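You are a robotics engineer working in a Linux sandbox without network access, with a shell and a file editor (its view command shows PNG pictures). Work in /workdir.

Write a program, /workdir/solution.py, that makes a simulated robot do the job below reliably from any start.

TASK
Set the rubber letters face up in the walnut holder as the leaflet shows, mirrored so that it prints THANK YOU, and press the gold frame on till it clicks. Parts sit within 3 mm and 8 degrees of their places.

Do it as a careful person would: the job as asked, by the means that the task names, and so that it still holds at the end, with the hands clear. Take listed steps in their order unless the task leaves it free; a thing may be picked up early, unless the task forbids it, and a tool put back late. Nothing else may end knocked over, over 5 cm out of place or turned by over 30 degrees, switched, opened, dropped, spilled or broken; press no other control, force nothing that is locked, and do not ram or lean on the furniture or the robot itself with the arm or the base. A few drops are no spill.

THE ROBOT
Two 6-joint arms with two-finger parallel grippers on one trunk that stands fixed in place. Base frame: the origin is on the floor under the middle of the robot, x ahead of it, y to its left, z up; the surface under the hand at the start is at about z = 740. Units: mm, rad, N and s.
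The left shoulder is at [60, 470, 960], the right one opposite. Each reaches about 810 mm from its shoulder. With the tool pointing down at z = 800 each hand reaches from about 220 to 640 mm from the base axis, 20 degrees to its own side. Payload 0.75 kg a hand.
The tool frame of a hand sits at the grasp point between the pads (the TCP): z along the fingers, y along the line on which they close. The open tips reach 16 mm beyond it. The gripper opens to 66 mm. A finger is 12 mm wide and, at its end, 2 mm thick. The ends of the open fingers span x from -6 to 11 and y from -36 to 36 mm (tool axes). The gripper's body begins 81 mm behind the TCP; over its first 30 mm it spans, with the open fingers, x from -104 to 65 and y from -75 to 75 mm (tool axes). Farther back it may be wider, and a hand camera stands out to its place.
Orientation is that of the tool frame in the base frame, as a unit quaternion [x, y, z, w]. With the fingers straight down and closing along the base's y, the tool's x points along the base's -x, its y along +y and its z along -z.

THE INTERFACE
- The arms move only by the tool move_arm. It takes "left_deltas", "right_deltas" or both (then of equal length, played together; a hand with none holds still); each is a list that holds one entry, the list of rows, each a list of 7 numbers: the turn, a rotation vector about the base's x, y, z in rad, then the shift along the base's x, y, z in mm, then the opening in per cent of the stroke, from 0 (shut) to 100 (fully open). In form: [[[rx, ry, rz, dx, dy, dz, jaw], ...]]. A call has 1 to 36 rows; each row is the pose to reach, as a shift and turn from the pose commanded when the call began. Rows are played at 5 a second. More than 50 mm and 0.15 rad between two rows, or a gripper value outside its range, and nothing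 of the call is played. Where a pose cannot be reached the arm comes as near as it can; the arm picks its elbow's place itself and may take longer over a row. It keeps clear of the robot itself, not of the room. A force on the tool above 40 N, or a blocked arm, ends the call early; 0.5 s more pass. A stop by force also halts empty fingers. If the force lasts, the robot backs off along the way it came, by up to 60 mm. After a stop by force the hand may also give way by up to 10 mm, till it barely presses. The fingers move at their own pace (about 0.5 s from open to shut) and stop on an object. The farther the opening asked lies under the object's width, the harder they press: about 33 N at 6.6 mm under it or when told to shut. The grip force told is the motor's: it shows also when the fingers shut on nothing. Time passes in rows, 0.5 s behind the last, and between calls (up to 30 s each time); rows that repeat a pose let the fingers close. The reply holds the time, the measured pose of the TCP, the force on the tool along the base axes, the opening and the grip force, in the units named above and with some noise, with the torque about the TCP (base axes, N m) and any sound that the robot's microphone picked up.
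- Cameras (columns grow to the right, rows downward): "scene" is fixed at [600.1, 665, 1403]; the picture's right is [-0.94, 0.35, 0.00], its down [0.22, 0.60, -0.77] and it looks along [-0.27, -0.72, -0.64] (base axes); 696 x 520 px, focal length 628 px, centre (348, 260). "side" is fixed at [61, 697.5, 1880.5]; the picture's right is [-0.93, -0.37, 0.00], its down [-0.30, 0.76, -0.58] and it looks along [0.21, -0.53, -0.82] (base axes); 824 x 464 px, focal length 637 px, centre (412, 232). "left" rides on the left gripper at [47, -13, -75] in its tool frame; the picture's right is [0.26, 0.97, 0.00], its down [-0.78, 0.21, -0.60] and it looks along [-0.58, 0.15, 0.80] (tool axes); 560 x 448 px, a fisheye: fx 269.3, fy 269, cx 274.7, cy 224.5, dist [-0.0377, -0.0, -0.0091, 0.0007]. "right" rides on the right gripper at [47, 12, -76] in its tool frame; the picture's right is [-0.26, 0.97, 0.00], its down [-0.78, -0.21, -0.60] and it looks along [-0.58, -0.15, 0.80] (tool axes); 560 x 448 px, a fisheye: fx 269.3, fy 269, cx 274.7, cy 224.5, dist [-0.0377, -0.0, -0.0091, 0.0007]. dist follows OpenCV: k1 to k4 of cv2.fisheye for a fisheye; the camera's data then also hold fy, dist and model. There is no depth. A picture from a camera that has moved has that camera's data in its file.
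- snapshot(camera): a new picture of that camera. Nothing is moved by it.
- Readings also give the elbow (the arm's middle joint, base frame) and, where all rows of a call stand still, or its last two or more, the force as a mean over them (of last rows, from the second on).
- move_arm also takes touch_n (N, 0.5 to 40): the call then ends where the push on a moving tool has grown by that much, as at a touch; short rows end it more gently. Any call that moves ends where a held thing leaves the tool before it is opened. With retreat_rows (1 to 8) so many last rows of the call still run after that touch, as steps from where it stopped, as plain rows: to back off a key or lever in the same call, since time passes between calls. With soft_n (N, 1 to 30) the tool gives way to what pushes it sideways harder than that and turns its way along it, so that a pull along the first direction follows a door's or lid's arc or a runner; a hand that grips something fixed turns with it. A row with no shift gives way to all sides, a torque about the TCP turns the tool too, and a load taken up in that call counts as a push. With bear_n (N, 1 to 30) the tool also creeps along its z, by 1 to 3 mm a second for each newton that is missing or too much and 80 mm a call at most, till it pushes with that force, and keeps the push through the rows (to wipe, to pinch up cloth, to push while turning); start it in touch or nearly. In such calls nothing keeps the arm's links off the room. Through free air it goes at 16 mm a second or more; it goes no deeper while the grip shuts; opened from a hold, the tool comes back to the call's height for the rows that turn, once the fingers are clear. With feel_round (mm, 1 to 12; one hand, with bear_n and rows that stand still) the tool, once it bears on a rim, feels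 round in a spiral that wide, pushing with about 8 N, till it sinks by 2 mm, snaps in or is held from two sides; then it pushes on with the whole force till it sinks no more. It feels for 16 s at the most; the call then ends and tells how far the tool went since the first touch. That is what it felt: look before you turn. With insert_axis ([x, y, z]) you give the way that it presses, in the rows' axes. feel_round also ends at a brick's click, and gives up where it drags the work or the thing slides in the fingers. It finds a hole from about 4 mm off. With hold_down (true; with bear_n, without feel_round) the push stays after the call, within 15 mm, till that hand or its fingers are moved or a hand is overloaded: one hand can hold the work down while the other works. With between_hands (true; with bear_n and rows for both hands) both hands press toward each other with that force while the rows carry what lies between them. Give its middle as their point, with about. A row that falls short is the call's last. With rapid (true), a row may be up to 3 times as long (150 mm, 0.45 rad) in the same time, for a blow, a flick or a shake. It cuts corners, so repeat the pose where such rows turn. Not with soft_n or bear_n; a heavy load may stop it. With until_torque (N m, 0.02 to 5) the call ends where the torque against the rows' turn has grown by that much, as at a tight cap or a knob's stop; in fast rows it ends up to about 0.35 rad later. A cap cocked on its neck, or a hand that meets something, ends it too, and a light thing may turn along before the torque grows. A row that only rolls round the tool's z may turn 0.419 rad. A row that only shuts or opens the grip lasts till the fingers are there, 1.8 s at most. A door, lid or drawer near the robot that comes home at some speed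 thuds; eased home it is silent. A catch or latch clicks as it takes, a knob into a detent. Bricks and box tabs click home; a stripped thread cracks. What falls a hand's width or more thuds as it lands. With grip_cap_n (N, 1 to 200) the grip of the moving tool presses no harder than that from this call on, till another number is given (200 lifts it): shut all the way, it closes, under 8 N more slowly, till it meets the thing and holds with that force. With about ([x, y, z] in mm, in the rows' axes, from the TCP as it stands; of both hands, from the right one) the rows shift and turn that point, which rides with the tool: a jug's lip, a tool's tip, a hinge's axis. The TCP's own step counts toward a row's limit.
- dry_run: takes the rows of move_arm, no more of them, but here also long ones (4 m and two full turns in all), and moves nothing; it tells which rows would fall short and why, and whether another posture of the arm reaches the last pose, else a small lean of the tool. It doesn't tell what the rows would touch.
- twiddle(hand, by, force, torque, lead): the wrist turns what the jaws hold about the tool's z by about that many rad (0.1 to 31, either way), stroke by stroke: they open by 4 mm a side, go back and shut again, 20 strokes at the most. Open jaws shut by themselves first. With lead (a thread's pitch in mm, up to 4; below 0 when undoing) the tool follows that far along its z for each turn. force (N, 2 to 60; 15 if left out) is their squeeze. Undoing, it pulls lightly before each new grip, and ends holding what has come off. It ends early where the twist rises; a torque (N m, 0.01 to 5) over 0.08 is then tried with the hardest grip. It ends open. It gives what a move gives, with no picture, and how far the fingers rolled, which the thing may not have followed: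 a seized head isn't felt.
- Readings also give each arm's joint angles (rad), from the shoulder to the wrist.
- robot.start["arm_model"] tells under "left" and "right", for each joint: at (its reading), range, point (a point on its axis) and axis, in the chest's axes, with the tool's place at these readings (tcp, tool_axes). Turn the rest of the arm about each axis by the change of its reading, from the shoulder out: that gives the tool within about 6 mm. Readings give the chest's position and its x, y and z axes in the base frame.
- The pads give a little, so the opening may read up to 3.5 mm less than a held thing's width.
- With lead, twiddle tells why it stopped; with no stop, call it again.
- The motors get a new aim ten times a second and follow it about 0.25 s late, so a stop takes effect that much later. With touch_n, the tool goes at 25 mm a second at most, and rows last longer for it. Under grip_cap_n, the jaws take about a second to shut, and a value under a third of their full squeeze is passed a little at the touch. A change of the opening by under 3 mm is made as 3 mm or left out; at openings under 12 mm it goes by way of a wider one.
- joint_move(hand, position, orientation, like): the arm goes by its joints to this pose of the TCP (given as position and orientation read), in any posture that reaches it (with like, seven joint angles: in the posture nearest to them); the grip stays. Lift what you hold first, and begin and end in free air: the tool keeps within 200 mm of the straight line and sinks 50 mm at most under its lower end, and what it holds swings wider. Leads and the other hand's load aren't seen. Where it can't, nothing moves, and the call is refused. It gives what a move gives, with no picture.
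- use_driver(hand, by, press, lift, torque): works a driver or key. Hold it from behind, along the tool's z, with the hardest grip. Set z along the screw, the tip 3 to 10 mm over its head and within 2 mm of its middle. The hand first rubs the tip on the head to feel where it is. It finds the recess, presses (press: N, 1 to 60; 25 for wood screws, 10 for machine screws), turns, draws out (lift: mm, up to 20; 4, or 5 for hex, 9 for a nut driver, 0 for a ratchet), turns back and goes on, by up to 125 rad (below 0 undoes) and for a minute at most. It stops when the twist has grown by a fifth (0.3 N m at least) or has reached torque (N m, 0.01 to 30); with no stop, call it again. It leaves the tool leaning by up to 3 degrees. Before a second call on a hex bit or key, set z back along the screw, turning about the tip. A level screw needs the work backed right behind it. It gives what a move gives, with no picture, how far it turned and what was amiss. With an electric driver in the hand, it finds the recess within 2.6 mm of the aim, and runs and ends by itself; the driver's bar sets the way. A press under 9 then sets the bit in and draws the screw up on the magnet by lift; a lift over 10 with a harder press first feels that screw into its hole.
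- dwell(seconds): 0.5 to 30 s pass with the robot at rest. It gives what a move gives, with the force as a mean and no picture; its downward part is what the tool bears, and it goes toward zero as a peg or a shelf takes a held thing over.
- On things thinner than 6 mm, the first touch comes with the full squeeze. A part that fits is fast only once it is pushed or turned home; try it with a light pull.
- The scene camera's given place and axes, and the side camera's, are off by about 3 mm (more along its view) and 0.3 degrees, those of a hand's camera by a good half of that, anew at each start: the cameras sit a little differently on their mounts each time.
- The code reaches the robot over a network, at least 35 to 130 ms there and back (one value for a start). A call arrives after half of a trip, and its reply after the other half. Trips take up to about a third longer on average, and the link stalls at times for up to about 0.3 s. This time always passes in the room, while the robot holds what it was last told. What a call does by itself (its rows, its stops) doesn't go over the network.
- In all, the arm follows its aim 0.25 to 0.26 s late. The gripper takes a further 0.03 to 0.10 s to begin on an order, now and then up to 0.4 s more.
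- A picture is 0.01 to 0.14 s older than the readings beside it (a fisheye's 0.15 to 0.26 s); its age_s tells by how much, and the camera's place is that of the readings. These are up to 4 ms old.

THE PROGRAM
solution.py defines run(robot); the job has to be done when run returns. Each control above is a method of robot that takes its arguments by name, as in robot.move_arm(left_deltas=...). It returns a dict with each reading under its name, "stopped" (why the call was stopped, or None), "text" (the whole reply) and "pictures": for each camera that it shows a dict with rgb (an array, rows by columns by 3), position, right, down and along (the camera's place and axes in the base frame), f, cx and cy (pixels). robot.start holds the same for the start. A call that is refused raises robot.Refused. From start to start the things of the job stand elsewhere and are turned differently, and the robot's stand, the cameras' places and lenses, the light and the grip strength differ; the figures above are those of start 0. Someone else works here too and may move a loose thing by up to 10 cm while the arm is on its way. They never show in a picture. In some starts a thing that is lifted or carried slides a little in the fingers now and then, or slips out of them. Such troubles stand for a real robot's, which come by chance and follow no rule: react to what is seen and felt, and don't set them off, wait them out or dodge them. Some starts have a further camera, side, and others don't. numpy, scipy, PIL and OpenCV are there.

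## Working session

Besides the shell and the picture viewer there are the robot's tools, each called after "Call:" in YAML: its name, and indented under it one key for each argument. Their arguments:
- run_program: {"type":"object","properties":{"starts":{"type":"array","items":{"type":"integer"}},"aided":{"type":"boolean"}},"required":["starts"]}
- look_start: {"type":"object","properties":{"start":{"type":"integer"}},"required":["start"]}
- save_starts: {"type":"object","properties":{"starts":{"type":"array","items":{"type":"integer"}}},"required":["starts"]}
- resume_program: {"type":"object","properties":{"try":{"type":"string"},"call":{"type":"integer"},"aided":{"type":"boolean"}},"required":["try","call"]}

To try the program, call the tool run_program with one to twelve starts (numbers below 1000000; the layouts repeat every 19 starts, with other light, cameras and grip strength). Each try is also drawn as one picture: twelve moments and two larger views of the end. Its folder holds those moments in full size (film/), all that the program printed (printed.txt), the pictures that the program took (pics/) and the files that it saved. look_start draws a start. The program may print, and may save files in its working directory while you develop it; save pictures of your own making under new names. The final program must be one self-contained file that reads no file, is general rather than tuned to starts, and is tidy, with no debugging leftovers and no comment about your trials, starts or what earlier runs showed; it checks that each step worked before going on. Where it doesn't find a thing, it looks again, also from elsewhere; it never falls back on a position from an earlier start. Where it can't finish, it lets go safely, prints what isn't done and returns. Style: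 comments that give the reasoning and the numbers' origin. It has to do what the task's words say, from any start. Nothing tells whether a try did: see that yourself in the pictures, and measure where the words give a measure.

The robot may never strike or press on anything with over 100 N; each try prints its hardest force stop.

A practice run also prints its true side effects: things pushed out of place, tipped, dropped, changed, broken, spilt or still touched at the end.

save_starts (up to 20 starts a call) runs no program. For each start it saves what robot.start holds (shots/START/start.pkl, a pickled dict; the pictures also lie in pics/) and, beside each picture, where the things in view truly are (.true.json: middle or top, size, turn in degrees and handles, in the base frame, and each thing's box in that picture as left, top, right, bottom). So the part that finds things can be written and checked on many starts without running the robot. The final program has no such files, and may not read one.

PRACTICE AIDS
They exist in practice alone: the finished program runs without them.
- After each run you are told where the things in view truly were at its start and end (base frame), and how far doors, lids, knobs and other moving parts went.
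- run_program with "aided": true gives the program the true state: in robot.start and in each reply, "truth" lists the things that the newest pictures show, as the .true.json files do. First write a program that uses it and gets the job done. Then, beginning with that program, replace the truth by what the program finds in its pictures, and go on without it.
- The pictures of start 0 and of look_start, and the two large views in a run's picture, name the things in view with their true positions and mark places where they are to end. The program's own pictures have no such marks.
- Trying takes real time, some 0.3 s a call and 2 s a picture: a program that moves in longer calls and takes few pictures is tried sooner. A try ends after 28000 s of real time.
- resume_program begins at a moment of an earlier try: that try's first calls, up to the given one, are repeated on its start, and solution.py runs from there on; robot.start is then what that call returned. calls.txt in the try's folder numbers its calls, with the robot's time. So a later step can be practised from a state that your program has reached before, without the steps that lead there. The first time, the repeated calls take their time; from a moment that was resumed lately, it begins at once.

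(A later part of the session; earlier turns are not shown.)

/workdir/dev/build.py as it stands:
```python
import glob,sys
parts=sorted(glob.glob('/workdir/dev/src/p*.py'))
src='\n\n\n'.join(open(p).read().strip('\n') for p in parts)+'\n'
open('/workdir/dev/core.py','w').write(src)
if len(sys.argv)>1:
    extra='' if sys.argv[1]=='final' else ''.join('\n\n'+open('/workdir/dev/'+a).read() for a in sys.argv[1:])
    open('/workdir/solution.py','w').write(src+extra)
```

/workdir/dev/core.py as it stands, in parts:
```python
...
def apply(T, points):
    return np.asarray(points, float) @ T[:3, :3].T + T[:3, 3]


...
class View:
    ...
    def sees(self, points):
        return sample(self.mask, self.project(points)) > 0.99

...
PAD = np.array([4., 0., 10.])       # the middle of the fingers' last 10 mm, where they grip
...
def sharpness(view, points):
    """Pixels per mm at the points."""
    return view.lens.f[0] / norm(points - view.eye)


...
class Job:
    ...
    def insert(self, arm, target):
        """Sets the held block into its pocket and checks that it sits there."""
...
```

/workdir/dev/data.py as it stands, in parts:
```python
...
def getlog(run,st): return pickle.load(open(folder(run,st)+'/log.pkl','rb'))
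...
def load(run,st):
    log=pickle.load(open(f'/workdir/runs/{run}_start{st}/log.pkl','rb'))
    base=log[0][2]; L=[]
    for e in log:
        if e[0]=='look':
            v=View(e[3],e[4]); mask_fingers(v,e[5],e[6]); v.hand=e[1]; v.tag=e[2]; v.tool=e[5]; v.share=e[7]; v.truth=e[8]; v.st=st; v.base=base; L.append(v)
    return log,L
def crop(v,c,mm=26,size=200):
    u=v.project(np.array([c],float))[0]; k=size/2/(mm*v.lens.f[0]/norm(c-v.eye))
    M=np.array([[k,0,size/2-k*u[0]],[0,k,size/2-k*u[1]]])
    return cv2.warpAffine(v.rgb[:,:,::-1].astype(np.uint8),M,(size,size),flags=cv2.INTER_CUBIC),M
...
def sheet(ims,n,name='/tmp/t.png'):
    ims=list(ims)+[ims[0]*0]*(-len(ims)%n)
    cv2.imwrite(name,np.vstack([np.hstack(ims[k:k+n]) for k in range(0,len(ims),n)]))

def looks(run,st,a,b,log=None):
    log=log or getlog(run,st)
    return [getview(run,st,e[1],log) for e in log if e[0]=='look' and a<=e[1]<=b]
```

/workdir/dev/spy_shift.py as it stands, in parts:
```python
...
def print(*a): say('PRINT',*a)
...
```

View /workdir/runs/025_start210/film.png

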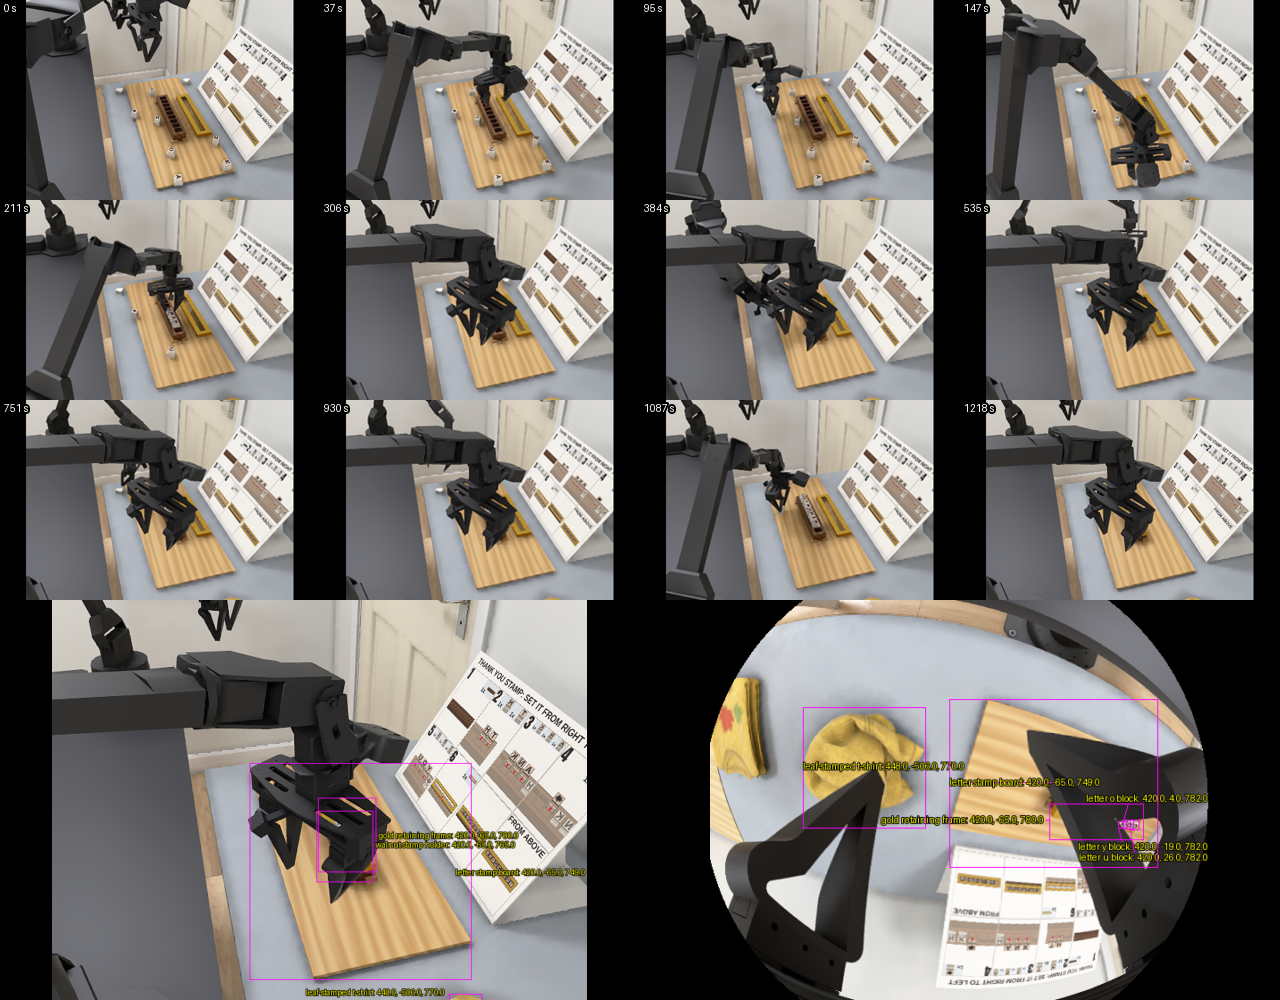

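View /workdir/runs/025_start204/film.png

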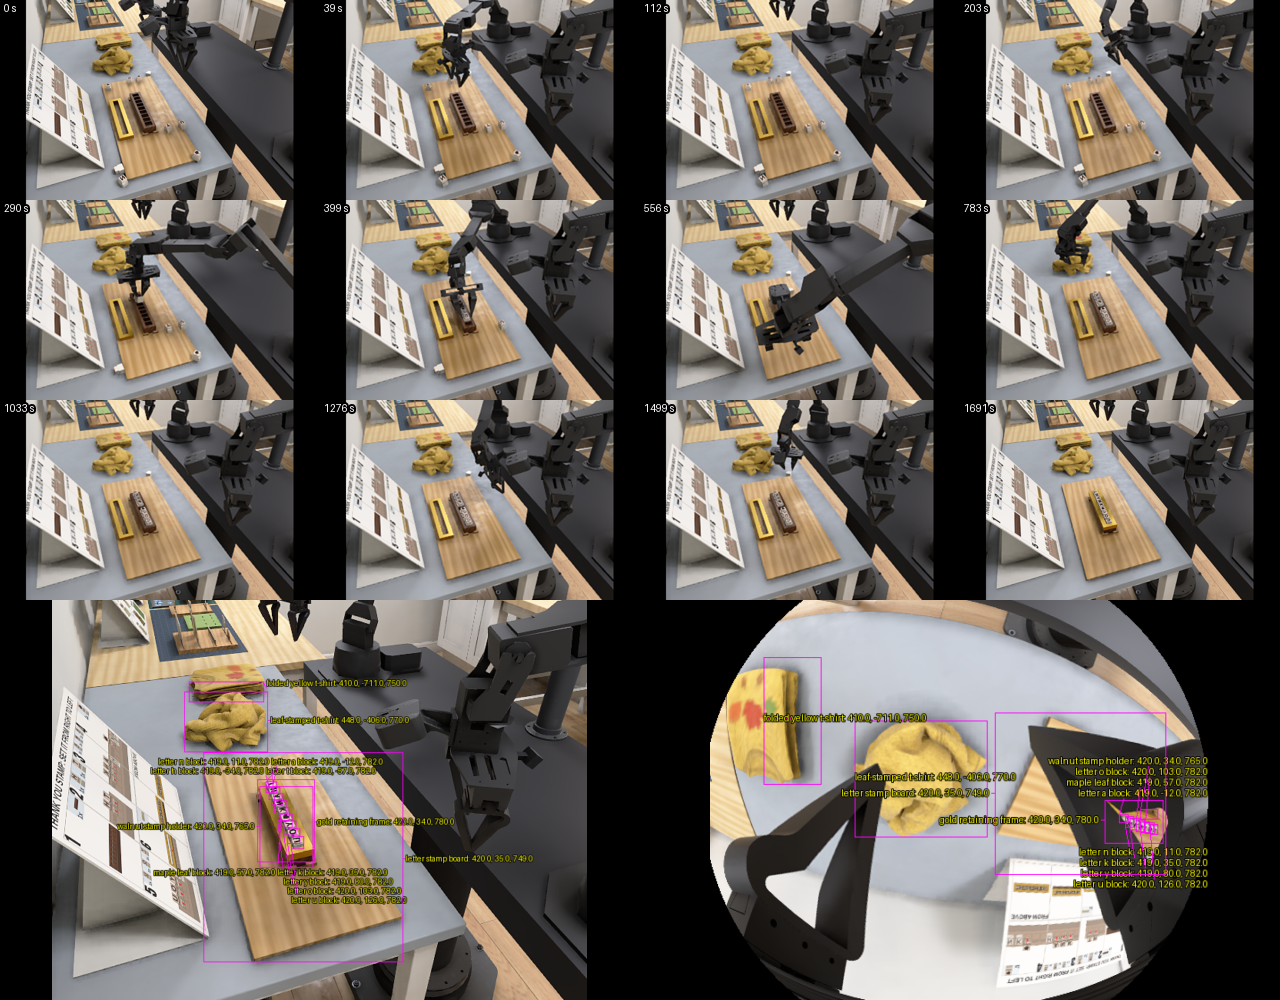

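```bash
cd /workdir; cp solution.py dev/solution_025.py; tail -12 runs/025_start210/calls.txt; ls runs/025_start210/pics | tail -8; cat runs/025_start210/pics/$(ls runs/025_start210/pics | grep json | tail -1) | head -c 900; cat dev/data.py
```

```text
524 1164.9 s move_arm
525 1166.3 s move_arm
526 1169.4 s move_arm
527 1170.8 s move_arm
528 1176.7 s move_arm
529 1176.8 s snapshot
530 1180.7 s move_arm
531 1185.7 s move_arm
532 1185.8 s snapshot
533 1211.9 s move_arm
534 1212.8 s move_arm
535 1217.9 s move_arm
568_right.json
568_right.png
573_right.json
573_right.png
582_right.json
582_right.png
585_left.json
585_left.png
{"position": [340.7, -19.3, 940.4], "right": [-0.1618, 0.9852, -0.0561], "down": [0.6498, 0.1492, 0.7453], "along": [0.7427, 0.0841, -0.6643], "f": 269.3, "cx": 274.7, "cy": 224.5, "fy": 269.0, "dist": [-0.0377, -0.0, -0.0091, 0.0007], "model": "fisheye", "age_s": 0.229}from core import *
import pickle,glob,json
np.set_printoptions(precision=2, suppress=True, linewidth=170)
def picture(d,n,cam):
    f=f'{d}/pics/{n:03d}_{cam}'; p=json.load(open(f+'.json')); p['rgb']=cv2.imread(f+'.png')[:,:,::-1]; return p
def folder(run,st): return glob.glob(f'/workdir/runs/{run}_start{st}*')[0] if not glob.glob(f'/workdir/runs/{run}_start{st}') else f'/workdir/runs/{run}_start{st}'
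def getlog(run,st): return pickle.load(open(folder(run,st)+'/log.pkl','rb'))
def getview(run,st,n,log=None):
    looks=[e for e in log or getlog(run,st) if e[0]=='look']
    k=[e[1] for e in looks].index(n); e=looks[k]
    files=sorted(glob.glob(folder(run,st)+'/pics/*.png'),key=lambda f:int(f.split('/')[-1].split('_')[0]))
    f=[f for f in files if f.endswith(('left.png','right.png'))][k-len(looks)]
    assert e[2] in f
    v=View(picture(folder(run,st),int(f.split('/')[-1].split('_')[0]),e[2]),e[3]); mask_fingers(v,e[4],e[5])
    v.n,v.hand,v.tool,v.width,v.placed,v.q,v.G,v.truth=n,e[2],e[4],e[5],e[6],e[7],e[8],e[9]
    sc=Scene(); sc.seated,sc.frame,sc.leaflet=e[10:13]; sc.blocks=[Block(T,l) for l,T in e[13]]; v.scene=sc
    return v
def load(run,st):
    log=pickle.load(open(f'/workdir/runs/{run}_start{st}/log.pkl','rb'))
    base=log[0][2]; L=[]
    for e in log:
        if e[0]=='look':
            v=View(e[3],e[4]); mask_fingers(v,e[5],e[6]); v.hand=e[1]; v.tag=e[2]; v.tool=e[5]; v.share=e[7]; v.truth=e[8]; v.st=st; v.base=base; L.append(v)
    return log,L
def crop(v,c,mm=26,size=200):
    u=v.project(np.array([c],float))[0]; k=size/2/(mm*v.lens.f[0]/norm(c-v.eye))
    M=np.array([[k,0,size/2-k*u[0]],[0,k,size/2-k*u[1]]])
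    return cv2.warpAffine(v.rgb[:,:,::-1].astype(np.uint8),M,(size,size),flags=cv2.INTER_CUBIC),M
def full(v): return v.rgb[:,:,::-1].astype(np.uint8).copy(),np.eye(2,3)
def dots(imM,v,P,col=(0,0,255)):
    im,M=imM
    for u in v.project(P): cv2.circle(im,tuple(np.int32(M@[*u,1])),1,col,-1)
    return imM
def sheet(ims,n,name='/tmp/t.png'):
    ims=list(ims)+[ims[0]*0]*(-len(ims)%n)
    cv2.imwrite(name,np.vstack([np.hstack(ims[k:k+n]) for k in range(0,len(ims),n)]))

def looks(run,st,a,b,log=None):
    log=log or getlog(run,st)
    return [getview(run,st,e[1],log) for e in log if e[0]=='look' and a<=e[1]<=b]
```

```bash
cd /workdir/dev && python3 build.py spy.py && python3 - <<'EOF'
import cv2,numpy as np
cv2.imwrite('/tmp/t.png',np.hstack([cv2.imread(f'/workdir/runs/025_start210/pics/{n}.png') for n in ('582_right','585_left')]))
EOF
```

```text
(no output)
```

View /tmp/t.png

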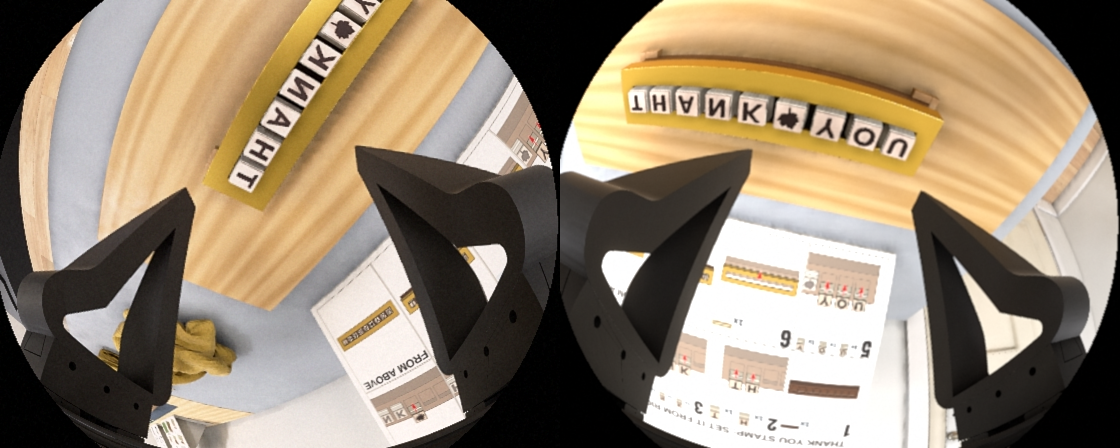

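Call:
run_program:
  starts: [204,210]
  aided: true

```text
start 204: the program ran to its end; ended at 2292 s after 857 calls; force stops 0; side effects: none; picture: runs/026_start204/film.png
truly, at the start (base frame, mm): letter t block middle [556.0, 263.0, 749.0], turned 27.0 degrees; letter h block middle [368.0, -203.0, 764.0], turned 88.0 degrees; letter a block middle [515.0, -179.0, 764.0], turned 70.0 degrees; letter n block middle [552.0, 308.0, 754.0], turned -156.0 degrees; letter k block middle [302.0, -259.0, 749.0], turned -125.0 degrees; maple leaf block middle [316.0, 301.0, 764.0], turned -141.0 degrees; letter y block middle [357.0, 157.0, 764.0], turned 10.0 degrees; letter o block middle [413.0, -202.0, 764.0], turned 66.0 degrees; letter u block middle [304.0, 157.0, 764.0], turned 7.0 degrees; gold retaining frame middle [505.0, 35.0, 757.0], turned -90.0 degrees; walnut stamp holder middle [420.0, 35.0, 765.0], turned -90.0 degrees; letter stamp board middle [420.0, 35.0, 749.0], turned -90.0 degrees; leaf-stamped t-shirt middle [448.0, -406.0, 770.0], its own corners (two of the hem, then the upper outer ends) [[467.0, -358.0, 742.0], [462.0, -423.0, 741.0], [465.0, -490.0, 741.0], [409.0, -344.0, 741.0]], the middle of its top edge [437.0, -459.0, 767.0], 21% lying open; leaflet middle [697.0, 34.0, 873.0], turned -89.0 degrees
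truly, at the end (base frame, mm): letter t block middle [419.0, -57.0, 782.0], turned -90.0 degrees; letter h block middle [420.0, -34.0, 782.0], turned -90.0 degrees; letter a block middle [421.0, -11.0, 786.0], turned -90.0 degrees; letter n block middle [419.0, 12.0, 782.0], turned 90.0 degrees; letter k block middle [419.0, 35.0, 782.0], turned -90.0 degrees; maple leaf block middle [420.0, 58.0, 782.0], turned -90.0 degrees; letter y block middle [420.0, 81.0, 782.0], turned -90.0 degrees; letter o block middle [420.0, 104.0, 782.0], turned 90.0 degrees; letter u block middle [419.0, 127.0, 782.0], turned -90.0 degrees; gold retaining frame middle [505.0, 35.0, 757.0], turned -90.0 degrees; leaf-stamped t-shirt middle [448.0, -406.0, 770.0], its own corners (two of the hem, then the upper outer ends) [[467.0, -358.0, 742.0], [462.0, -423.0, 741.0], [465.0, -490.0, 741.0], [409.0, -344.0, 741.0]], the middle of its top edge [437.0, -459.0, 767.0], 21% lying open; folded yellow t-shirt middle [410.0, -711.0, 750.0], turned -91.0 degrees; walnut stamp holder middle [419.0, 35.0, 765.0], turned -90.0 degrees; letter stamp board middle [420.0, 35.0, 749.0], turned -90.0 degrees
truly, parts that move: door lever turns from 0 (shut) to 40 (open) degrees: -0 at the start, -0 to -0 on the way, -0 at the end

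start 210: the program ran to its end; ended at 823 s after 389 calls; force stops 0; side effects: none; picture: runs/026_start210/film.png
truly, at the start (base frame, mm): letter t block middle [270.0, 161.0, 749.0], turned 48.0 degrees; letter h block middle [526.0, -220.0, 764.0], turned 146.0 degrees; letter a block middle [362.0, -334.0, 764.0], turned -99.0 degrees; letter n block middle [371.0, -76.0, 764.0], turned 154.0 degrees; letter k block middle [515.0, -321.0, 764.0], turned 84.0 degrees; maple leaf block middle [301.0, -19.0, 764.0], turned 56.0 degrees; letter y block middle [397.0, 100.0, 764.0], turned 75.0 degrees; letter o block middle [373.0, -232.0, 764.0], turned -118.0 degrees; letter u block middle [566.0, 162.0, 749.0], turned 63.0 degrees; gold retaining frame middle [505.0, -65.0, 757.0], turned -90.0 degrees; walnut stamp holder middle [420.0, -65.0, 765.0], turned -90.0 degrees; letter stamp board middle [420.0, -65.0, 749.0], turned -90.0 degrees
truly, at the end (base frame, mm): letter t block middle [419.0, -157.0, 782.0], turned -90.0 degrees; letter h block middle [419.0, -135.0, 782.0], turned -90.0 degrees; letter a block middle [419.0, -111.0, 782.0], turned -90.0 degrees; letter n block middle [420.0, -88.0, 782.0], turned -90.0 degrees; letter k block middle [420.0, -65.0, 782.0], turned -90.0 degrees; maple leaf block middle [419.0, -42.0, 782.0], turned -90.0 degrees; letter y block middle [419.0, -19.0, 782.0], turned -90.0 degrees; letter o block middle [420.0, 4.0, 782.0], turned 90.0 degrees; letter u block middle [419.0, 26.0, 782.0], turned -90.0 degrees; gold retaining frame middle [420.0, -65.0, 780.0], turned -90.0 degrees; leaf-stamped t-shirt middle [448.0, -506.0, 770.0], its own corners (two of the hem, then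 the upper outer ends) [[467.0, -458.0, 742.0], [462.0, -523.0, 741.0], [465.0, -590.0, 741.0], [409.0, -444.0, 741.0]], the middle of its top edge [437.0, -559.0, 767.0], 21% lying open; walnut stamp holder middle [420.0, -65.0, 765.0], turned -90.0 degrees; letter stamp board middle [420.0, -65.0, 749.0], turned -90.0 degrees
truly, parts that move: door lever turns from 0 (shut) to 40 (open) degrees: -0 at the start, -0 to -0 on the way, -0 at the end
```

```bash
cd /workdir && grep -v "  load \|picked\|     look" runs/026_start204/out.txt | cut -c1-190 | awk 'NR<=120'
```

```text
29      lying [16, 18, 10] [131. 230.  11.] 1.01 None [137. 228.   9.] z[0.99, 0.12, 0.01] yaw-18
29      lying [18, 27] [-187.  308.   11.] 0.41 None [-179.  302.   12.] z[-0.66, 0.7, -0.28] yaw-137
29      lying [23, 25, 16] [ -79. -121.   21.] 0.43 None [ -83. -118.   25.] z[0.36, -0.27, -0.9] yaw-1
29      lying [18, 14, 10] [ 98. 317.  11.] 0.34 None [ 98. 311.  14.] z[0.2, 0.55, -0.81] yaw174
29      lying [16, 18, 10] [116. 269.  21.] 0.91 N [133. 273.  15.] z[-0.0, 0.01, 1.0] yaw23
29      lying [18, 14, 10] [164. 317.  11.] 0.36 None [153. 309.   9.] z[-0.75, -0.66, -0.0] yaw122
29 scene 38s views 10 seated [] frame [85.7 -0.1  9.9] leaflet [181.5  -3.8] doubt [[-187.0, 308.0], [-79.0, -121.0], [98.0, 317.0], [164.0, 317.0]] | Y leaf A U O H None:[137. 228.   9.] z[
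36      lying [32, 34, 36] [-187.  308.   11.] 0.41 None [-189.  319.   13.] z[0.96, 0.05, -0.28] yaw93
44      lying [39, 42, 44] [ -79. -121.   21.] 0.27 None [ -79. -107.   19.] z[0.02, -1.0, -0.0] yaw28
54      lying [48, 54, 51] [ 98. 317.  11.] 0.37 None [101. 317.  13.] z[-0.01, 0.02, -1.0] yaw-0
60      lying [56, 58, 60] [164. 317.  11.] 0.29 None [154. 310.  16.] z[0.07, 0.49, -0.87] yaw-90
64      lying [64] [ -52.3 -239.    24.5] 0.40 None [ -67. -232.   23.] z[0.0, 0.0, -1.0] yaw-91
64 plan A [  95. -215.   25.] z[0.0, -0.0, 1.0] yaw70 0s holds 42 -> right w18 tilts 8 8 cost 0.2 SEAT
79   feed True calls 5 at [1.3 1.1 9.4] F [-0.5  0.1  8.4]
83 PRINT Looking again: A does not seem to sit right.
109      lying [88, 100, 96] [  5. -49.  51.] 0.82 None [  1. -47.  51.] z[0.95, -0.0, -0.31] yaw90
109      lying [106, 90, 92] [131. 227.  11.] 0.93 None [136. 228.   9.] z[0.99, 0.1, 0.0] yaw-18
109      lying [94, 102, 106] [  86. -247.   21.] 0.35 None [  85. -250.   29.] z[0.03, 0.39, -0.92] yaw31
109      lying [94, 102, 106] [  62. -247.   21.] 0.44 None [  65. -264.   22.] z[0.96, 0.05, -0.27] yaw93
109      lying [92, 94, 102] [-121. -304.   11.] 0.98 None [-120. -296.    9.] z[-0.59, -0.81, 0.01] yaw-153
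109 scene 27s views 10 seated [] frame [85.7 -0.3  9.9] leaflet [181.5  -3.8] doubt [[5.0, -49.0], [86.0, -247.0], [62.0, -247.0]] | Y H N leaf U O None:[136. 228.   9.] z[0.99, 0.1, 0.0] ya
116      lying [112, 116, 114] [  5. -49.  51.] 0.80 None [ -6. -46.  57.] z[0.34, 0.0, 0.94] yaw-0
123      lying [121, 123, 118] [  86. -247.   21.] 0.29 None [  72. -256.   28.] z[-0.47, -0.22, -0.86] yaw-90
129      lying [127, 125, 129] [  62. -247.   21.] 0.24 None [  75. -240.   22.] z[0.0, -0.0, -1.0] yaw91
132 plan H [ -21. -188.   23.] z[-0.0, -0.01, 1.0] yaw94 0s holds 55 -> right w18 tilts 8 8 cost 0.1 SEAT
147   feed True calls 5 at [0.7 0.1 7.8] F [-0.3  0.3  3.1]
151 plan N [132. 274.  14.] z[0.0, 0.01, 1.0] yaw24 0s holds 30 -> left w18 tilts 8 8 cost 0.2 SEAT
167   feed True calls 5 at [-0.  -0.9  5.8] F [ 4.5 -4.8  3.7]
171 plan leaf [-105.  267.   25.] z[-0.0, -0.0, 1.0] yaw-141 0s holds 47 -> left w18 tilts 8 8 cost 0.5 SEAT
183   feed True calls 3 at [-1.1  0.3  5.6] F [-0.4 -0.6  1.3]
187 plan Y [-64. 122.  24.] z[-0.0, 0.0, 1.0] yaw10 0s holds 50 -> left w18 tilts 8 8 cost 0.2 SEAT
201   feed True calls 5 at [0.3 0.  6.5] F [ 2.5 -2.5  4.3]
205 plan O [  -7. -238.   24.] z[-0.0, 0.0, 1.0] yaw-113 1s holds 56 -> right w18 tilts 0 0 cost 0.2 [-92. -40.  24.] z[0.0, 0.0, 1.0] yaw-90
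217 plan O [-92. -39.  24.] z[-0.0, 0.0, 1.0] yaw90 0s holds 77 -> left w18 tilts 0 0 cost 0.0 SEAT
232   feed True calls 5 at [-0.5  0.3  5.3] F [0.9 0.3 3.7]
236 plan U [-117.  122.   24.] z[-0.0, 0.0, 1.0] yaw7 0s holds 49 -> left w18 tilts 8 8 cost 0.1 SEAT
251   feed True calls 6 at [-0.5  1.   5. ] F [ 4.7 -5.8  3.5]
261      lying [261, 257, 259] [136.2 228.5   9.1] 1.20 None [136. 228.   9.] z[0.99, 0.12, -0.0] yaw133
270      lying [264, 270, 267] [-120.  -296.4    9.1] 1.02 None [-118. -295.    9.] z[-0.6, -0.8, 0.02] yaw-126
270 plan None [136. 228.   9.] z[0.99, 0.12, -0.0] yaw133 1s holds 3 -> left w24 tilts 0 0 cost 2.4 [-92. -40.  19.] z[-0.87, 0.5, 0.0] yaw150
276      shut on 22.8
289      lying [287, 289, 285] [-93.1 -39.8  19.7] 1.43 None [-93. -40.  19.] z[-0.87, 0.49, -0.04] yaw-12
289 plan None [-118. -295.    9.] z[-0.6, -0.8, 0.02] yaw-126 1s holds 5 -> right w24 tilts 10 9 cost 3.1 [ -92. -100.   19.] z[-0.87, 0.5, 0.0] yaw150
294      shut on 22.8
307      lying [303, 307, 305] [ -91.3 -100.4   20.2] 1.32 None [ -92. -101.   19.] z[-0.87, 0.5, 0.01] yaw-152
307 plan None [-93. -40.  19.] z[-0.87, 0.49, -0.04] yaw-12 0s holds 29 -> right w24 tilts 38 45 cost 3.0 [-92. -40.  25.] z[0.14, -0.08, 0.99] yaw-30
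313      shut on 22.8
320 plan T [-92. -38.  24.] z[0.01, -0.0, 1.0] yaw-30 0s holds 74 -> right w18 tilts 1 0 cost 0.1 SEAT
336   feed True calls 7 at [-0.7 -1.6  6.2] F [-2.  -2.2  3.1]
340 plan None [ -92. -101.   19.] z[-0.87, 0.5, 0.01] yaw-152 0s holds 31 -> right w24 tilts 35 45 cost 2.8 [-92. -40.  25.] z[0.14, -0.08, 0.99] yaw-30
346      shut on 22.8
353      lying [353] [-91.1 -38.3  27. ] 1.28 K [-91. -36.  25.] z[0.03, -0.02, 1.0] yaw-31
353 plan K [-91. -36.  25.] z[0.03, -0.02, 1.0] yaw-31 0s holds 75 -> left w18 tilts 6 8 cost 0.1 SEAT
371   feed True calls 6 at [-0.5  0.7  5.5] F [-0.8  3.3  2.1]
375 PRINT Looking again: a block does not show.
398      lying [390, 379, 392] [  8. -49.  51.] 0.85 None [  1. -45.  51.] z[0.96, -0.04, -0.28] yaw88
398      lying [392, 390, 385] [ -82. -103.   21.] 0.38 None [ -77. -106.   22.] z[-0.0, 0.0, -1.0] yaw109
398 scene 12s views 10 seated [0, 1, 3, 4, 5, 6, 7, 8] frame [85.3 -0.2 10.9] leaflet [181.5  -3.8] doubt [[8.0, -49.0], [-82.0, -103.0]] | 
404      lying [402, 400, 404] [  8. -49.  51.] 0.81 None [  1. -49.  48.] z[0.53, -0.85, 0.0] yaw15
410      lying [406, 410, 408] [ -82. -103.   21.] 0.25 None [-83. -93.  19.] z[-1.0, 0.01, -0.0] yaw25
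410 PRINT Looking again: a block does not show.
433      lying [414, 425, 427] [  5. -46.  51.] 0.86 None [ -2. -46.  51.] z[0.96, 0.03, -0.26] yaw92
433      lying [416] [-115.  -34.   21.] 0.53 None [-108.  -31.   25.] z[-0.15, -0.49, -0.86] yaw88
433      lying [433, 416, 420] [ 23. 302.  11.] 0.35 None [ 38. 305.  15.] z[0.94, 0.1, -0.33] yaw-72
433      lying [418, 420] [ -91. -217.   21.] 0.39 None [ -84. -227.   22.] z[-0.06, 0.96, -0.28] yaw-177
433      lying [418] [-109. -259.   21.] 0.52 None [ -98. -259.   25.] z[0.17, -0.52, -0.84] yaw-99
433 scene 19s views 10 seated [0, 1, 3, 4, 5, 6, 7, 8] frame [85.8 -0.2 10.6] leaflet [181.5  -3.8] doubt [[5.0, -46.0], [-115.0, -34.0], [23.0, 302.0], [-91.0, -217.0], [-109.0, -259.0]] | 
440      lying [436, 440, 438] [  5. -46.  51.] 0.82 None [ -2. -50.  49.] z[0.0, -1.0, 0.01] yaw-99
448      lying [448, 443, 446] [-115.  -34.   21.] 0.28 None [-122.  -48.   22.] z[0.0, 0.0, -1.0] yaw89
455      lying [450, 453, 455] [ 23. 302.  11.] 0.37 None [ 12. 300.  12.] z[0.02, -0.96, -0.28] yaw1
462      lying [458, 462, 460] [ -91. -217.   21.] 0.25 None [-105. -232.   19.] z[-0.75, -0.66, 0.01] yaw-174
471      lying [465, 468, 471] [-109. -259.   21.] 0.23 None [ -95. -269.   23.] z[-0.82, -0.44, -0.37] yaw139
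471 PRINT Looking again: a block does not show.
498      lying [476, 489, 478] [ -7. -46.  51.] 0.75 None [  4. -46.  54.] z[-0.0, 0.0, 1.0] yaw-165
498      lying [493, 495, 476] [-130.  320.   11.] 0.41 None [-134.  325.   14.] z[0.0, -0.02, 1.0] yaw-180
498      lying [478, 489, 482] [ -79. -121.   21.] 0.29 None [ -80. -128.   23.] z[-0.0, -0.0, -1.0] yaw1
498 scene 16s views 10 seated [0, 1, 3, 4, 5, 6, 7, 8] frame [85.6 -0.1 10.3] leaflet [181.5  -3.8] doubt [[-7.0, -46.0], [-130.0, 320.0], [-79.0, -121.0]] | 
505      lying [503, 505, 501] [ -7. -46.  51.] 0.81 None [ -4. -49.  50.] z[-0.04, -1.0, -0.02] yaw51
513      lying [511, 513, 508] [-130.  320.   11.] 0.29 None [-128.  329.   13.] z[-0.01, -0.0, -1.0] yaw-180
521      lying [518, 516, 521] [ -79. -121.   21.] 0.22 None [ -89. -107.   22.] z[-0.92, 0.29, -0.28] yaw-107
521 PRINT Looking again: a block does not show.
547      lying [525, 538, 540] [ -7. -46.  51.] 0.86 None [ -3. -46.  48.] z[0.04, 1.0, -0.0] yaw-69
547      lying [534, 538, 540] [ -55. -175.   21.] 0.32 None [ -59. -168.   22.] z[0.0, -0.0, -1.0] yaw14
547      lying [534, 538, 540] [ -85. -187.   21.] 0.36 None [ -93. -201.   22.] z[0.0, -1.0, 0.0] yaw0
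547 scene 16s views 10 seated [0, 1, 3, 4, 5, 6, 7, 8] frame [86.  -0.1  9.7] leaflet [181.5  -3.8] doubt [[-7.0, -46.0], [-55.0, -175.0], [-85.0, -187.0]] | 
554      lying [552, 550, 554] [ -7. -46.  51.] 0.75 None [ -3. -50.  49.] z[0.22, -0.98, -0.0] yaw138
561      lying [559, 556, 561] [ -55. -175.   21.] 0.24 None [ -69. -186.   23.] z[-0.01, -0.0, -1.0] yaw-106
567      lying [565, 567, 563] [ -85. -187.   21.] 0.27 None [ -91. -183.   19.] z[-0.02, 1.0, -0.01] yaw-60
567 PRINT Looking again: a block does not show.
591      lying [571, 582, 584] [  8. -49.  51.] 0.80 None [  1. -46.  51.] z[0.95, -0.06, -0.3] yaw86
591      lying [588, 573, 571] [ 68. 320.  11.] 0.50 None [ 60. 324.   9.] z[-0.02, 1.0, 0.01] yaw100
591      lying [571, 582, 584] [-16. -34.  51.] 0.89 None [ -2. -21.  54.] z[0.03, 0.01, 1.0] yaw-90
591      lying [577, 579, 575] [ -55. -193.   21.] 0.31 None [ -69. -197.   22.] z[-0.95, 0.13, -0.28] yaw-98
591      lying [577, 575, 582] [ -82. -190.   21.] 0.37 None [ -86. -179.   19.] z[-0.86, 0.51, 0.0] yaw70
591 scene 29s views 10 seated [0, 1, 3, 4, 5, 6, 7, 8] frame [86.1 -0.3 10. ] leaflet [181.5  -3.8] doubt [[8.0, -49.0], [68.0, 320.0], [-55.0, -193.0], [-82.0, -190.0]] | 
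598      lying [594, 598, 596] [  8. -49.  51.] 0.87 None [ -6. -46.  51.] z[-1.0, 0.04, -0.0] yaw-92
606      lying [601, 604, 606] [ 68. 320.  11.] 0.37 None [ 58. 335.  12.] z[0.01, -0.0, -1.0] yaw-90
614      lying [609, 612, 614] [ -55. -193.   21.] 0.24 None [ -61. -201.   23.] z[0.01, 0.0, -1.0] yaw-180
621      lying [616, 621, 619] [ -82. -190.   21.] 0.27 None [ -82. -204.   22.] z[-0.92, -0.27, -0.29] yaw-74
621 PRINT Looking again: a block does not show.
647      lying [625, 638, 627] [  8. -49.  51.] 0.83 None [  1. -51.  49.] z[0.03, -1.0, 0.01] yaw-104
647      lying [647, 643, 645] [ -16. -241.   21.] 0.46 None [  -6. -227.   19.] z[0.71, -0.71, 0.0] yaw40
647      lying [625, 638, 627] [-10. -40.  51.] 0.80 None [ -6. -47.  51.] z[-1.0, -0.05, -0.01] yaw-87
647 scene 16s views 10 seated [0, 1, 3, 4, 5, 6, 7, 8] frame [86.   0.  10.1] leaflet [181.5  -3.8] doubt [[8.0, -49.0], [-16.0, -241.0], [-10.0, -40.0]] | 
654      lying [650, 652, 654] [  8. -49.  51.] 0.79 None [ -3. -49.  49.] z[0.03, -1.0, 0.01] yaw-114
661      lying [658, 656, 661] [ -16. -241.   21.] 0.29 None [ -16. -237.   22.] z[0.92, -0.27, -0.28] yaw73
667      lying [667, 665, 663] [-10. -40.  51.] 0.86 None [ -7. -40.  53.] z[-0.0, 1.0, 0.01] yaw-180
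667 PRINT Looking again: a block does not show.
690      lying [671, 682, 684] [  5. -52.  51.] 0.93 None [  1. -45.  52.] z[0.95, -0.03, -0.3] yaw89
690 scene 8s views 10 seated [0, 1, 3, 4, 5, 6, 7, 8] frame [85.8  0.1 10.3] leaflet [181.5  -3.8] doubt [] | None:[  1. -45.  52.] z[0.95, -0.03, -0.3] yaw89
697      lying [693, 695, 697] [  0.8 -44.8  51.5] 0.72 None [ -2. -45.  51.] z[0.96, -0.02, -0.28] yaw89
697 PRINT Looking again: a block does not show.
723      lying [702, 714, 704] [  8. -49.  51.] 0.89 None [ -3. -64.  54.] z[0.0, -0.0, 1.0] yaw91
723      lying [706, 720] [-106. -259.   21.] 0.38 None [-110. -259.   22.] z[-0.01, -1.0, 0.01] yaw-1
723 scene 10s views 10 seated [0, 1, 3, 4, 5, 6, 7, 8] frame [85.9 -0.  10.5] leaflet [181.5  -3.8] doubt [[-106.0, -259.0]] | 
731      lying [726, 731, 728] [-106. -259.   21.] 0.31 None [ -98. -262.   22.] z[0.92, -0.27, -0.28] yaw74
731 PRINT Looking again: a block does not show.
754      lying [735, 743, 746] [  8. -49.  51.] 0.91 None [  1. -46.  51.] z[0.95, 0.02, -0.3] yaw91
754 scene 9s views 10 seated [0, 1, 3, 4, 5, 6, 7, 8] frame [85.7 -0.2 10.7] leaflet [181.5  -3.8] doubt [] | None:[  1. -46.  51.] z[0.95, 0.02, -0.3] yaw91
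761      lying [757, 759, 761] [  0.5 -46.3  51. ] 0.76 None [ -2. -46.  50.] z[0.96, 0.02, -0.27] yaw91
```

```bash
cd /workdir && grep -v "  load \|picked\|feed True" runs/026_start210/out.txt | cut -c1-170 | tail -42
```

```text
65 plan A [ -59. -270.   25.] z[-0.0, -0.0, 1.0] yaw-99 0s holds 42 -> right w18 tilts 0 0 cost 0.2 SEAT
85 plan N [-49. -11.  25.] z[0.01, 0.0, 1.0] yaw153 0s holds 50 -> right w18 tilts 0 0 cost 0.1 SEAT
105 plan K [  95. -257.   25.] z[0.0, 0.0, 1.0] yaw84 0s holds 43 -> right w18 tilts 0 0 cost 0.2 SEAT
125 plan leaf [-120.   46.   24.] z[0.0, -0.0, 1.0] yaw56 0s holds 66 -> right w18 tilts 0 0 cost 0.1 SEAT
127 PRINT Looking again: a block is not where it was.
152      lying [150, 152, 138] [149. 224.  11.] 1.14 None [147. 228.   9.] z[0.93, 0.37, 0.0] yaw-50
152      lying [148, 152, 134] [-148.  236.   11.] 1.09 None [-150.  227.   10.] z[-0.91, 0.41, 0.02] yaw131
152 scene 12s views 10 seated [1, 2, 3, 4] frame [85.9  0.6 10.3] leaflet [172.2 -36.7] doubt [] | Y leaf O None:[147. 228.   9.] z[0.93, 0.37, 0.0] yaw-50 None:[-150.  2
152 plan leaf [-91. 115.  25.] z[0.0, 0.0, 1.0] yaw61 0s holds 66 -> right w18 tilts 0 0 cost 0.8 SEAT
158      shut on 22.8
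183 plan Y [-23. 166.  24.] z[0.0, -0.0, 1.0] yaw75 0s holds 65 -> left w18 tilts 16 16 cost 0.6 SEAT
203 plan O [ -47. -167.   25.] z[-0.0, -0.0, 1.0] yaw61 0s holds 40 -> right w18 tilts 8 8 cost 0.3 SEAT
229      lying [227, 229, 225] [146.6 228.2   8.7] 1.21 None [146. 228.   8.] z[0.93, 0.38, -0.01] yaw-92
234      look left NOT PLACED 0.0
237      lying [237, 234, 231] [-150.3  226.9    9.6] 0.91 None [-150.  227.   10.] z[-0.91, 0.41, 0.01] yaw136
237 plan None [146. 228.   8.] z[0.93, 0.38, -0.01] yaw-92 1s holds 7 -> left w24 tilts 9 9 cost 1.7 [-92.  60.  19.] z[-0.87, -0.5, 0.0] yaw-150
242      shut on 22.8
254      look right placed 2.5
256      lying [252, 256, 254] [-91.9  61.2  19.6] 1.43 None [-93.  61.  19.] z[-0.87, -0.49, -0.01] yaw55
256 plan None [-150.  227.   10.] z[-0.91, 0.41, 0.01] yaw136 1s holds 10 -> left w24 tilts 0 0 cost 2.8 [-92. 120.  19.] z[-1.0, 0.0, 0.0] yaw180
262      shut on 22.8
275      lying [275, 273, 270] [-92.2 119.7  21.2] 1.31 None [-91. 120.  19.] z[-1.0, 0.03, 0.03] yaw-21
275 plan None [-93.  61.  19.] z[-0.87, -0.49, -0.01] yaw55 0s holds 27 -> left w24 tilts 45 36 cost 3.1 [-92.  60.  25.] z[-0.08, -0.14, 0.99] yaw-120
277      look left placed 2.9
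280      shut on 22.8
286 plan U [-90.  64.  24.] z[-0.01, -0.0, 1.0] yaw-120 0s holds 69 -> left w18 tilts 8 8 cost 0.2 SEAT
304 plan None [-91. 120.  19.] z[-1.0, 0.03, 0.03] yaw-21 0s holds 27 -> right w18 tilts 48 31 cost 2.7 [-92.  60.  25.] z[0.14, -0.08, 0.99] yaw150
307      look right placed 3.2
312      look right placed 3.3
322 plan T [-95.  61.  24.] z[-0.01, -0.0, 1.0] yaw151 0s holds 75 -> right w18 tilts 0 0 cost 0.1 SEAT
348 holder [] (array([85.2, -0.6, 11.2]), inf)
354      shut on 49.5
358   frame h 19.3 [-1.1 -1.8 58.9] [0.1 0.2 0.1] true [-2. -1. 60.] 1 [792.0, 808.0]
368   frame h 0.5 [ 0.2 -1.1 40.2] [-0.1 -0.3 -0.2] true [ 0.  0. 42.] 1 [774.0, 790.0]
370 laid [ 0.3 -1.1 33.2] 0.5
378   push 18 [ 0.5  1.1 55.8] [0.1, -1.4, 12.8]
379    SOUND heard: snap
379   push 25 [ 0.2  0.8 55.1] [-8.1, -9.2, 6.3]
380 pressed 10
386 holder [] (array([ 0.2,  0.4, 32.9]), np.float64(0.5))
389 PRINT The stamp is set and closed.
389 END cpu 113
```

```bash
cd /workdir && sed -n '/^64 plan/,/^83 PRINT/p' runs/026_start204/out.txt | cut -c1-150; cd dev && cat > /tmp/a.py <<'EOF'
import sys; sys.path.insert(0,'/workdir/dev')
from data import *
log=getlog('026',204)
for e in log:
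    if e[0]=='play' and 72<=e[1]<=83: print(e[1],e[2],len(e[4]),apply(e[7],PAD),e[8])
V=looks('026',204,70,120,log)
for v in V:
    t=v.truth.get('letter a block'); 
    if v.n<=90: print(v.n,{k:t[k] for k in t if k in('centre','tilt','turn','turned','foot_top_z','yaw')})
print(t)
c=np.array([0,-46,48.])
sheet([crop(v,c,40,260)[0] for v in V if v.n in (72,74,83,88,100,112,114,116)],4)
EOF
python3 /tmp/a.py
```

```text
64 plan A [  95. -215.   25.] z[0.0, -0.0, 1.0] yaw70 0s holds 42 -> right w18 tilts 8 8 cost 0.2 SEAT
69   picked: calls 5 grip [-0.5 -0.  -2. ] [-0.  -0.1  0. ] w 16.8
72   load [-0.8 -0.3  0.3] [-0.5  1.5 -0.1]
74   load [-0.1 -0.2  0.2] [-0.4  0.2 -0.1]
79   feed True calls 5 at [1.3 1.1 9.4] F [-0.5  0.1  8.4]
83 PRINT Looking again: A does not seem to sit right.
73 right 3 [  0.24 -44.34  73.34] [-10.9, -13.2, 0.4]
75 right 2 [  1.1  -43.81  69.05] [-4.6, -6.6, 1.0]
76 right 1 [  0.36 -44.84  68.31] [-11.3, -13.6, 0.6]
77 right 1 [  1.92 -43.05  68.17] [2.0, 0.9, 2.2]
78 right 1 [  1.81 -43.37  67.96] [-0.3, 0.6, 1.8]
79 right 6 [  1.75 -43.6   61.93] [-0.5, 0.1, 8.4]
80 right 3 [  2.15 -43.57  61.76] [-4.4, -6.3, 15.6]
82 right 3 [  3.49 -44.58  81.52] [0.7, 1.1, -4.6]
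72 {'centre': [420.0, -11.0, 817.0], 'yaw': -90.0, 'tilt': 1, 'foot_top_z': [802.0, 831.0]}
74 {'centre': [420.0, -10.0, 804.0], 'yaw': -90.0, 'tilt': 1, 'foot_top_z': [789.0, 818.0]}
83 {'centre': [422.0, -10.0, 786.0], 'yaw': -90.0, 'tilt': 37, 'foot_top_z': [768.0, 805.0]}
88 {'centre': [422.0, -10.0, 786.0], 'yaw': -90.0, 'tilt': 37, 'foot_top_z': [768.0, 805.0]}
90 {'centre': [422.0, -10.0, 786.0], 'yaw': -90.0, 'tilt': 37, 'foot_top_z': [768.0, 805.0]}
{'name': 'letter a block', 'centre': [422.0, -10.0, 786.0], 'size': [18.0, 24.0, 28.0], 'yaw': -90.0, 'tilt': 37, 'foot_top_z': [768.0, 805.0]}
```

View /tmp/t.png

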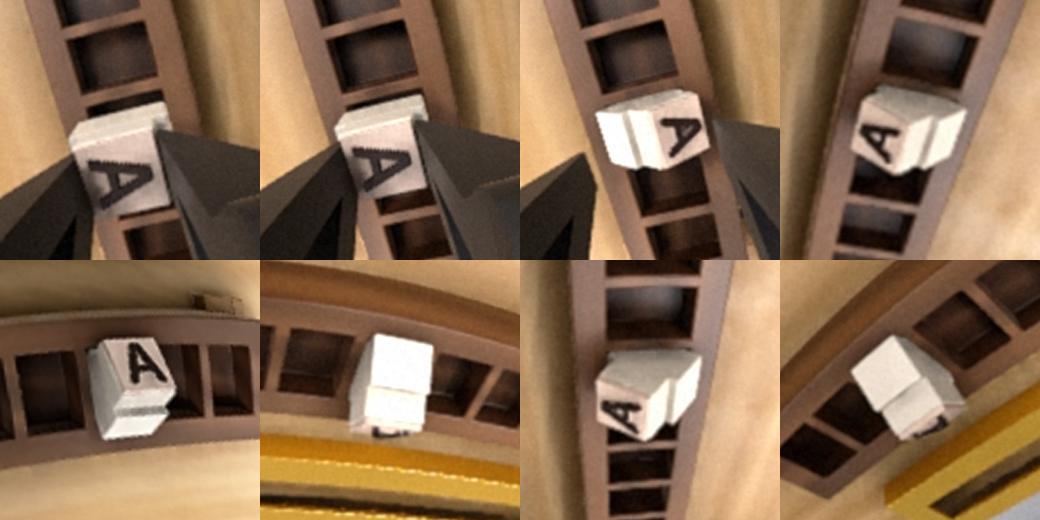

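```bash
cd /workdir/dev
cat > /tmp/a.py <<'EOF'
import sys; sys.path.insert(0,'/workdir/dev')
from data import *
import re
rows=[]
for d in sorted(glob.glob('/workdir/runs/0[12][3-9]_*'))+glob.glob('/workdir/runs/020*'):
    if not glob.glob(d+'/log.pkl') or d.split('/')[-1][:3] in('013','014','015','025'): continue
    log=pickle.load(open(d+'/log.pkl','rb'))
    plays={e[1]:e for e in log if e[0]=='play'}; lk=[e for e in log if e[0]=='look']
    for l in open(d+'/out.txt'):
        m=re.match(r'(\d+) +feed (\w+) calls (\d+) at \[(.*?)\] F \[(.*?)\]',l)
        if m:
            n=int(m[1]); at=np.array(m[4].split(),float); F=np.array(m[5].split(),float)
            if m[2]=='True' and n+1 in plays and n in plays:
                G=[e for e in lk if e[1]<n][-1][8]
                z=(plays[n+1][7]@G)[2,3]-28
                rows.append((at[2],z,F[2],plays[n+1][8][2],int(m[3]),d.split('/')[-1],n))
            elif m[2]=='False': print('False',d.split('/')[-1],n,at)
A=np.array([r[:5] for r in rows]); print(len(A))
for k,name in enumerate(['z after feed','z final','F feed','F final','calls']): print(name,np.percentile(A[:,k],[0,5,25,50,75,95,99,100]))
for r in sorted(rows,key=lambda r:-r[1])[:10]: print(np.round(r[:5],1),r[5:])
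EOF
python3 /tmp/a.py
```

```text
255
z after feed [2.2  4.5  5.5  6.1  6.6  8.23 9.15 9.4 ]
z final [-1.13 -0.27  0.25  0.65  1.2   1.82  5.58  9.46]
F feed [0.6  1.9  2.9  3.3  3.8  4.6  8.49 9.1 ]
F final [ 2.6   3.37  4.4   5.7   7.    8.79 11.56 15.6 ]
calls [2. 2. 5. 5. 5. 6. 7. 8.]
[ 9.4  9.5  8.4 15.6  5. ] ('026_start204', 79)
[ 8.8  8.7  5.3 12.1  2. ] ('016_start11', 159)
[ 8.6  8.4  8.7 14.1  5. ] ('017_start16', 158)
[5.9 3.2 3.1 3.9 5. ] ('016_start3', 277)
[ 5.5  3.1  3.5 10.6  5. ] ('017_start4', 58)
[5.7 3.  3.9 4.3 5. ] ('016_start5', 205)
[6.3 2.9 3.7 5.8 5. ] ('016_start8', 289)
[7.1 2.1 2.4 5.8 5. ] ('017_start13', 156)
[6.4 2.1 3.  3.3 5. ] ('016_start1', 236)
[6.8 2.1 3.9 5.5 3. ] ('023_start6', 180)
```

```bash
cd /workdir/dev && cat > /tmp/b.py <<'EOF'
import sys; sys.path.insert(0,'/workdir/dev')
from data import *
ims=[]
def pair(v,c):
    im,M=crop(v,c,45,170)
    p=cv2.warpAffine(np.uint8(255*v.pale*v.mask),M,(170,170)); cv2.putText(im,str(v.n),(2,12),0,0.45,(0,0,255))
    return np.vstack([im,cv2.cvtColor(p,cv2.COLOR_GRAY2BGR)])
log=getlog('026',204); c=np.array([-118,-295,9.])
V=[v for v in looks('026',204,1,29,log) if v.sees(c[None]).all()]
print([(v.n,round(float(sharpness(v,c)),2)) for v in V])
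V=sorted(V,key=lambda v:-sharpness(v,c))[:4]+looks('026',204,264,270,log)
ims+=[pair(v,c) for v in V[:7]]
log=getlog('026',210); c=np.array([-150,227,9.])
V=[v for v in looks('026',210,1,29,log) if v.sees(c[None]).all()]
print([(v.n,round(float(sharpness(v,c)),2)) for v in V])
V=sorted(V,key=lambda v:-sharpness(v,c))[:3]+looks('026',210,231,237,log)+looks('026',210,257,261,log)
ims+=[pair(v,c) for v in V[:7]]
sheet(ims,7)
EOF
python3 /tmp/b.py; grep -m12 "lying\|scene" ../runs/026_start210/out.txt | cut -c1-150 | head -8
```

```text
[(5, 0.75), (16, 0.4), (25, 1.3), (27, 0.98), (29, 0.94)]
[(4, 0.65), (5, 0.52), (14, 1.29), (16, 0.87), (18, 1.02), (27, 0.44)]
29      lying [16, 18, 12] [143. 221.  11.] 1.04 None [146. 228.   9.] z[0.92, 0.39, 0.01] yaw2
29      lying [21] [-115.   14.   21.] 0.39 None [-111.   28.   24.] z[0.72, -0.43, -0.54] yaw65
29      lying [18, 14, 23] [164. 320.  11.] 0.31 None [168. 318.   9.] z[0.98, -0.22, 0.0] yaw22
29 scene 26s views 10 seated [] frame [85.7 -0.   9.9] leaflet [172.2 -36.7] doubt [[-115.0, 14.0], [164.0, 320.0]] | O Y N K A H leaf None:[146. 228.
37      lying [32, 35, 37] [-115.   14.   21.] 0.30 None [-121.    3.   23.] z[-0.0, -0.01, -1.0] yaw54
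44      lying [44, 40, 42] [164. 320.  11.] 0.39 None [176. 321.  12.] z[0.02, 0.01, -1.0] yaw91
152      lying [150, 152, 138] [149. 224.  11.] 1.14 None [147. 228.   9.] z[0.93, 0.37, 0.0] yaw-50
152      lying [148, 152, 134] [-148.  236.   11.] 1.09 None [-150.  227.   10.] z[-0.91, 0.41, 0.02] yaw131
```

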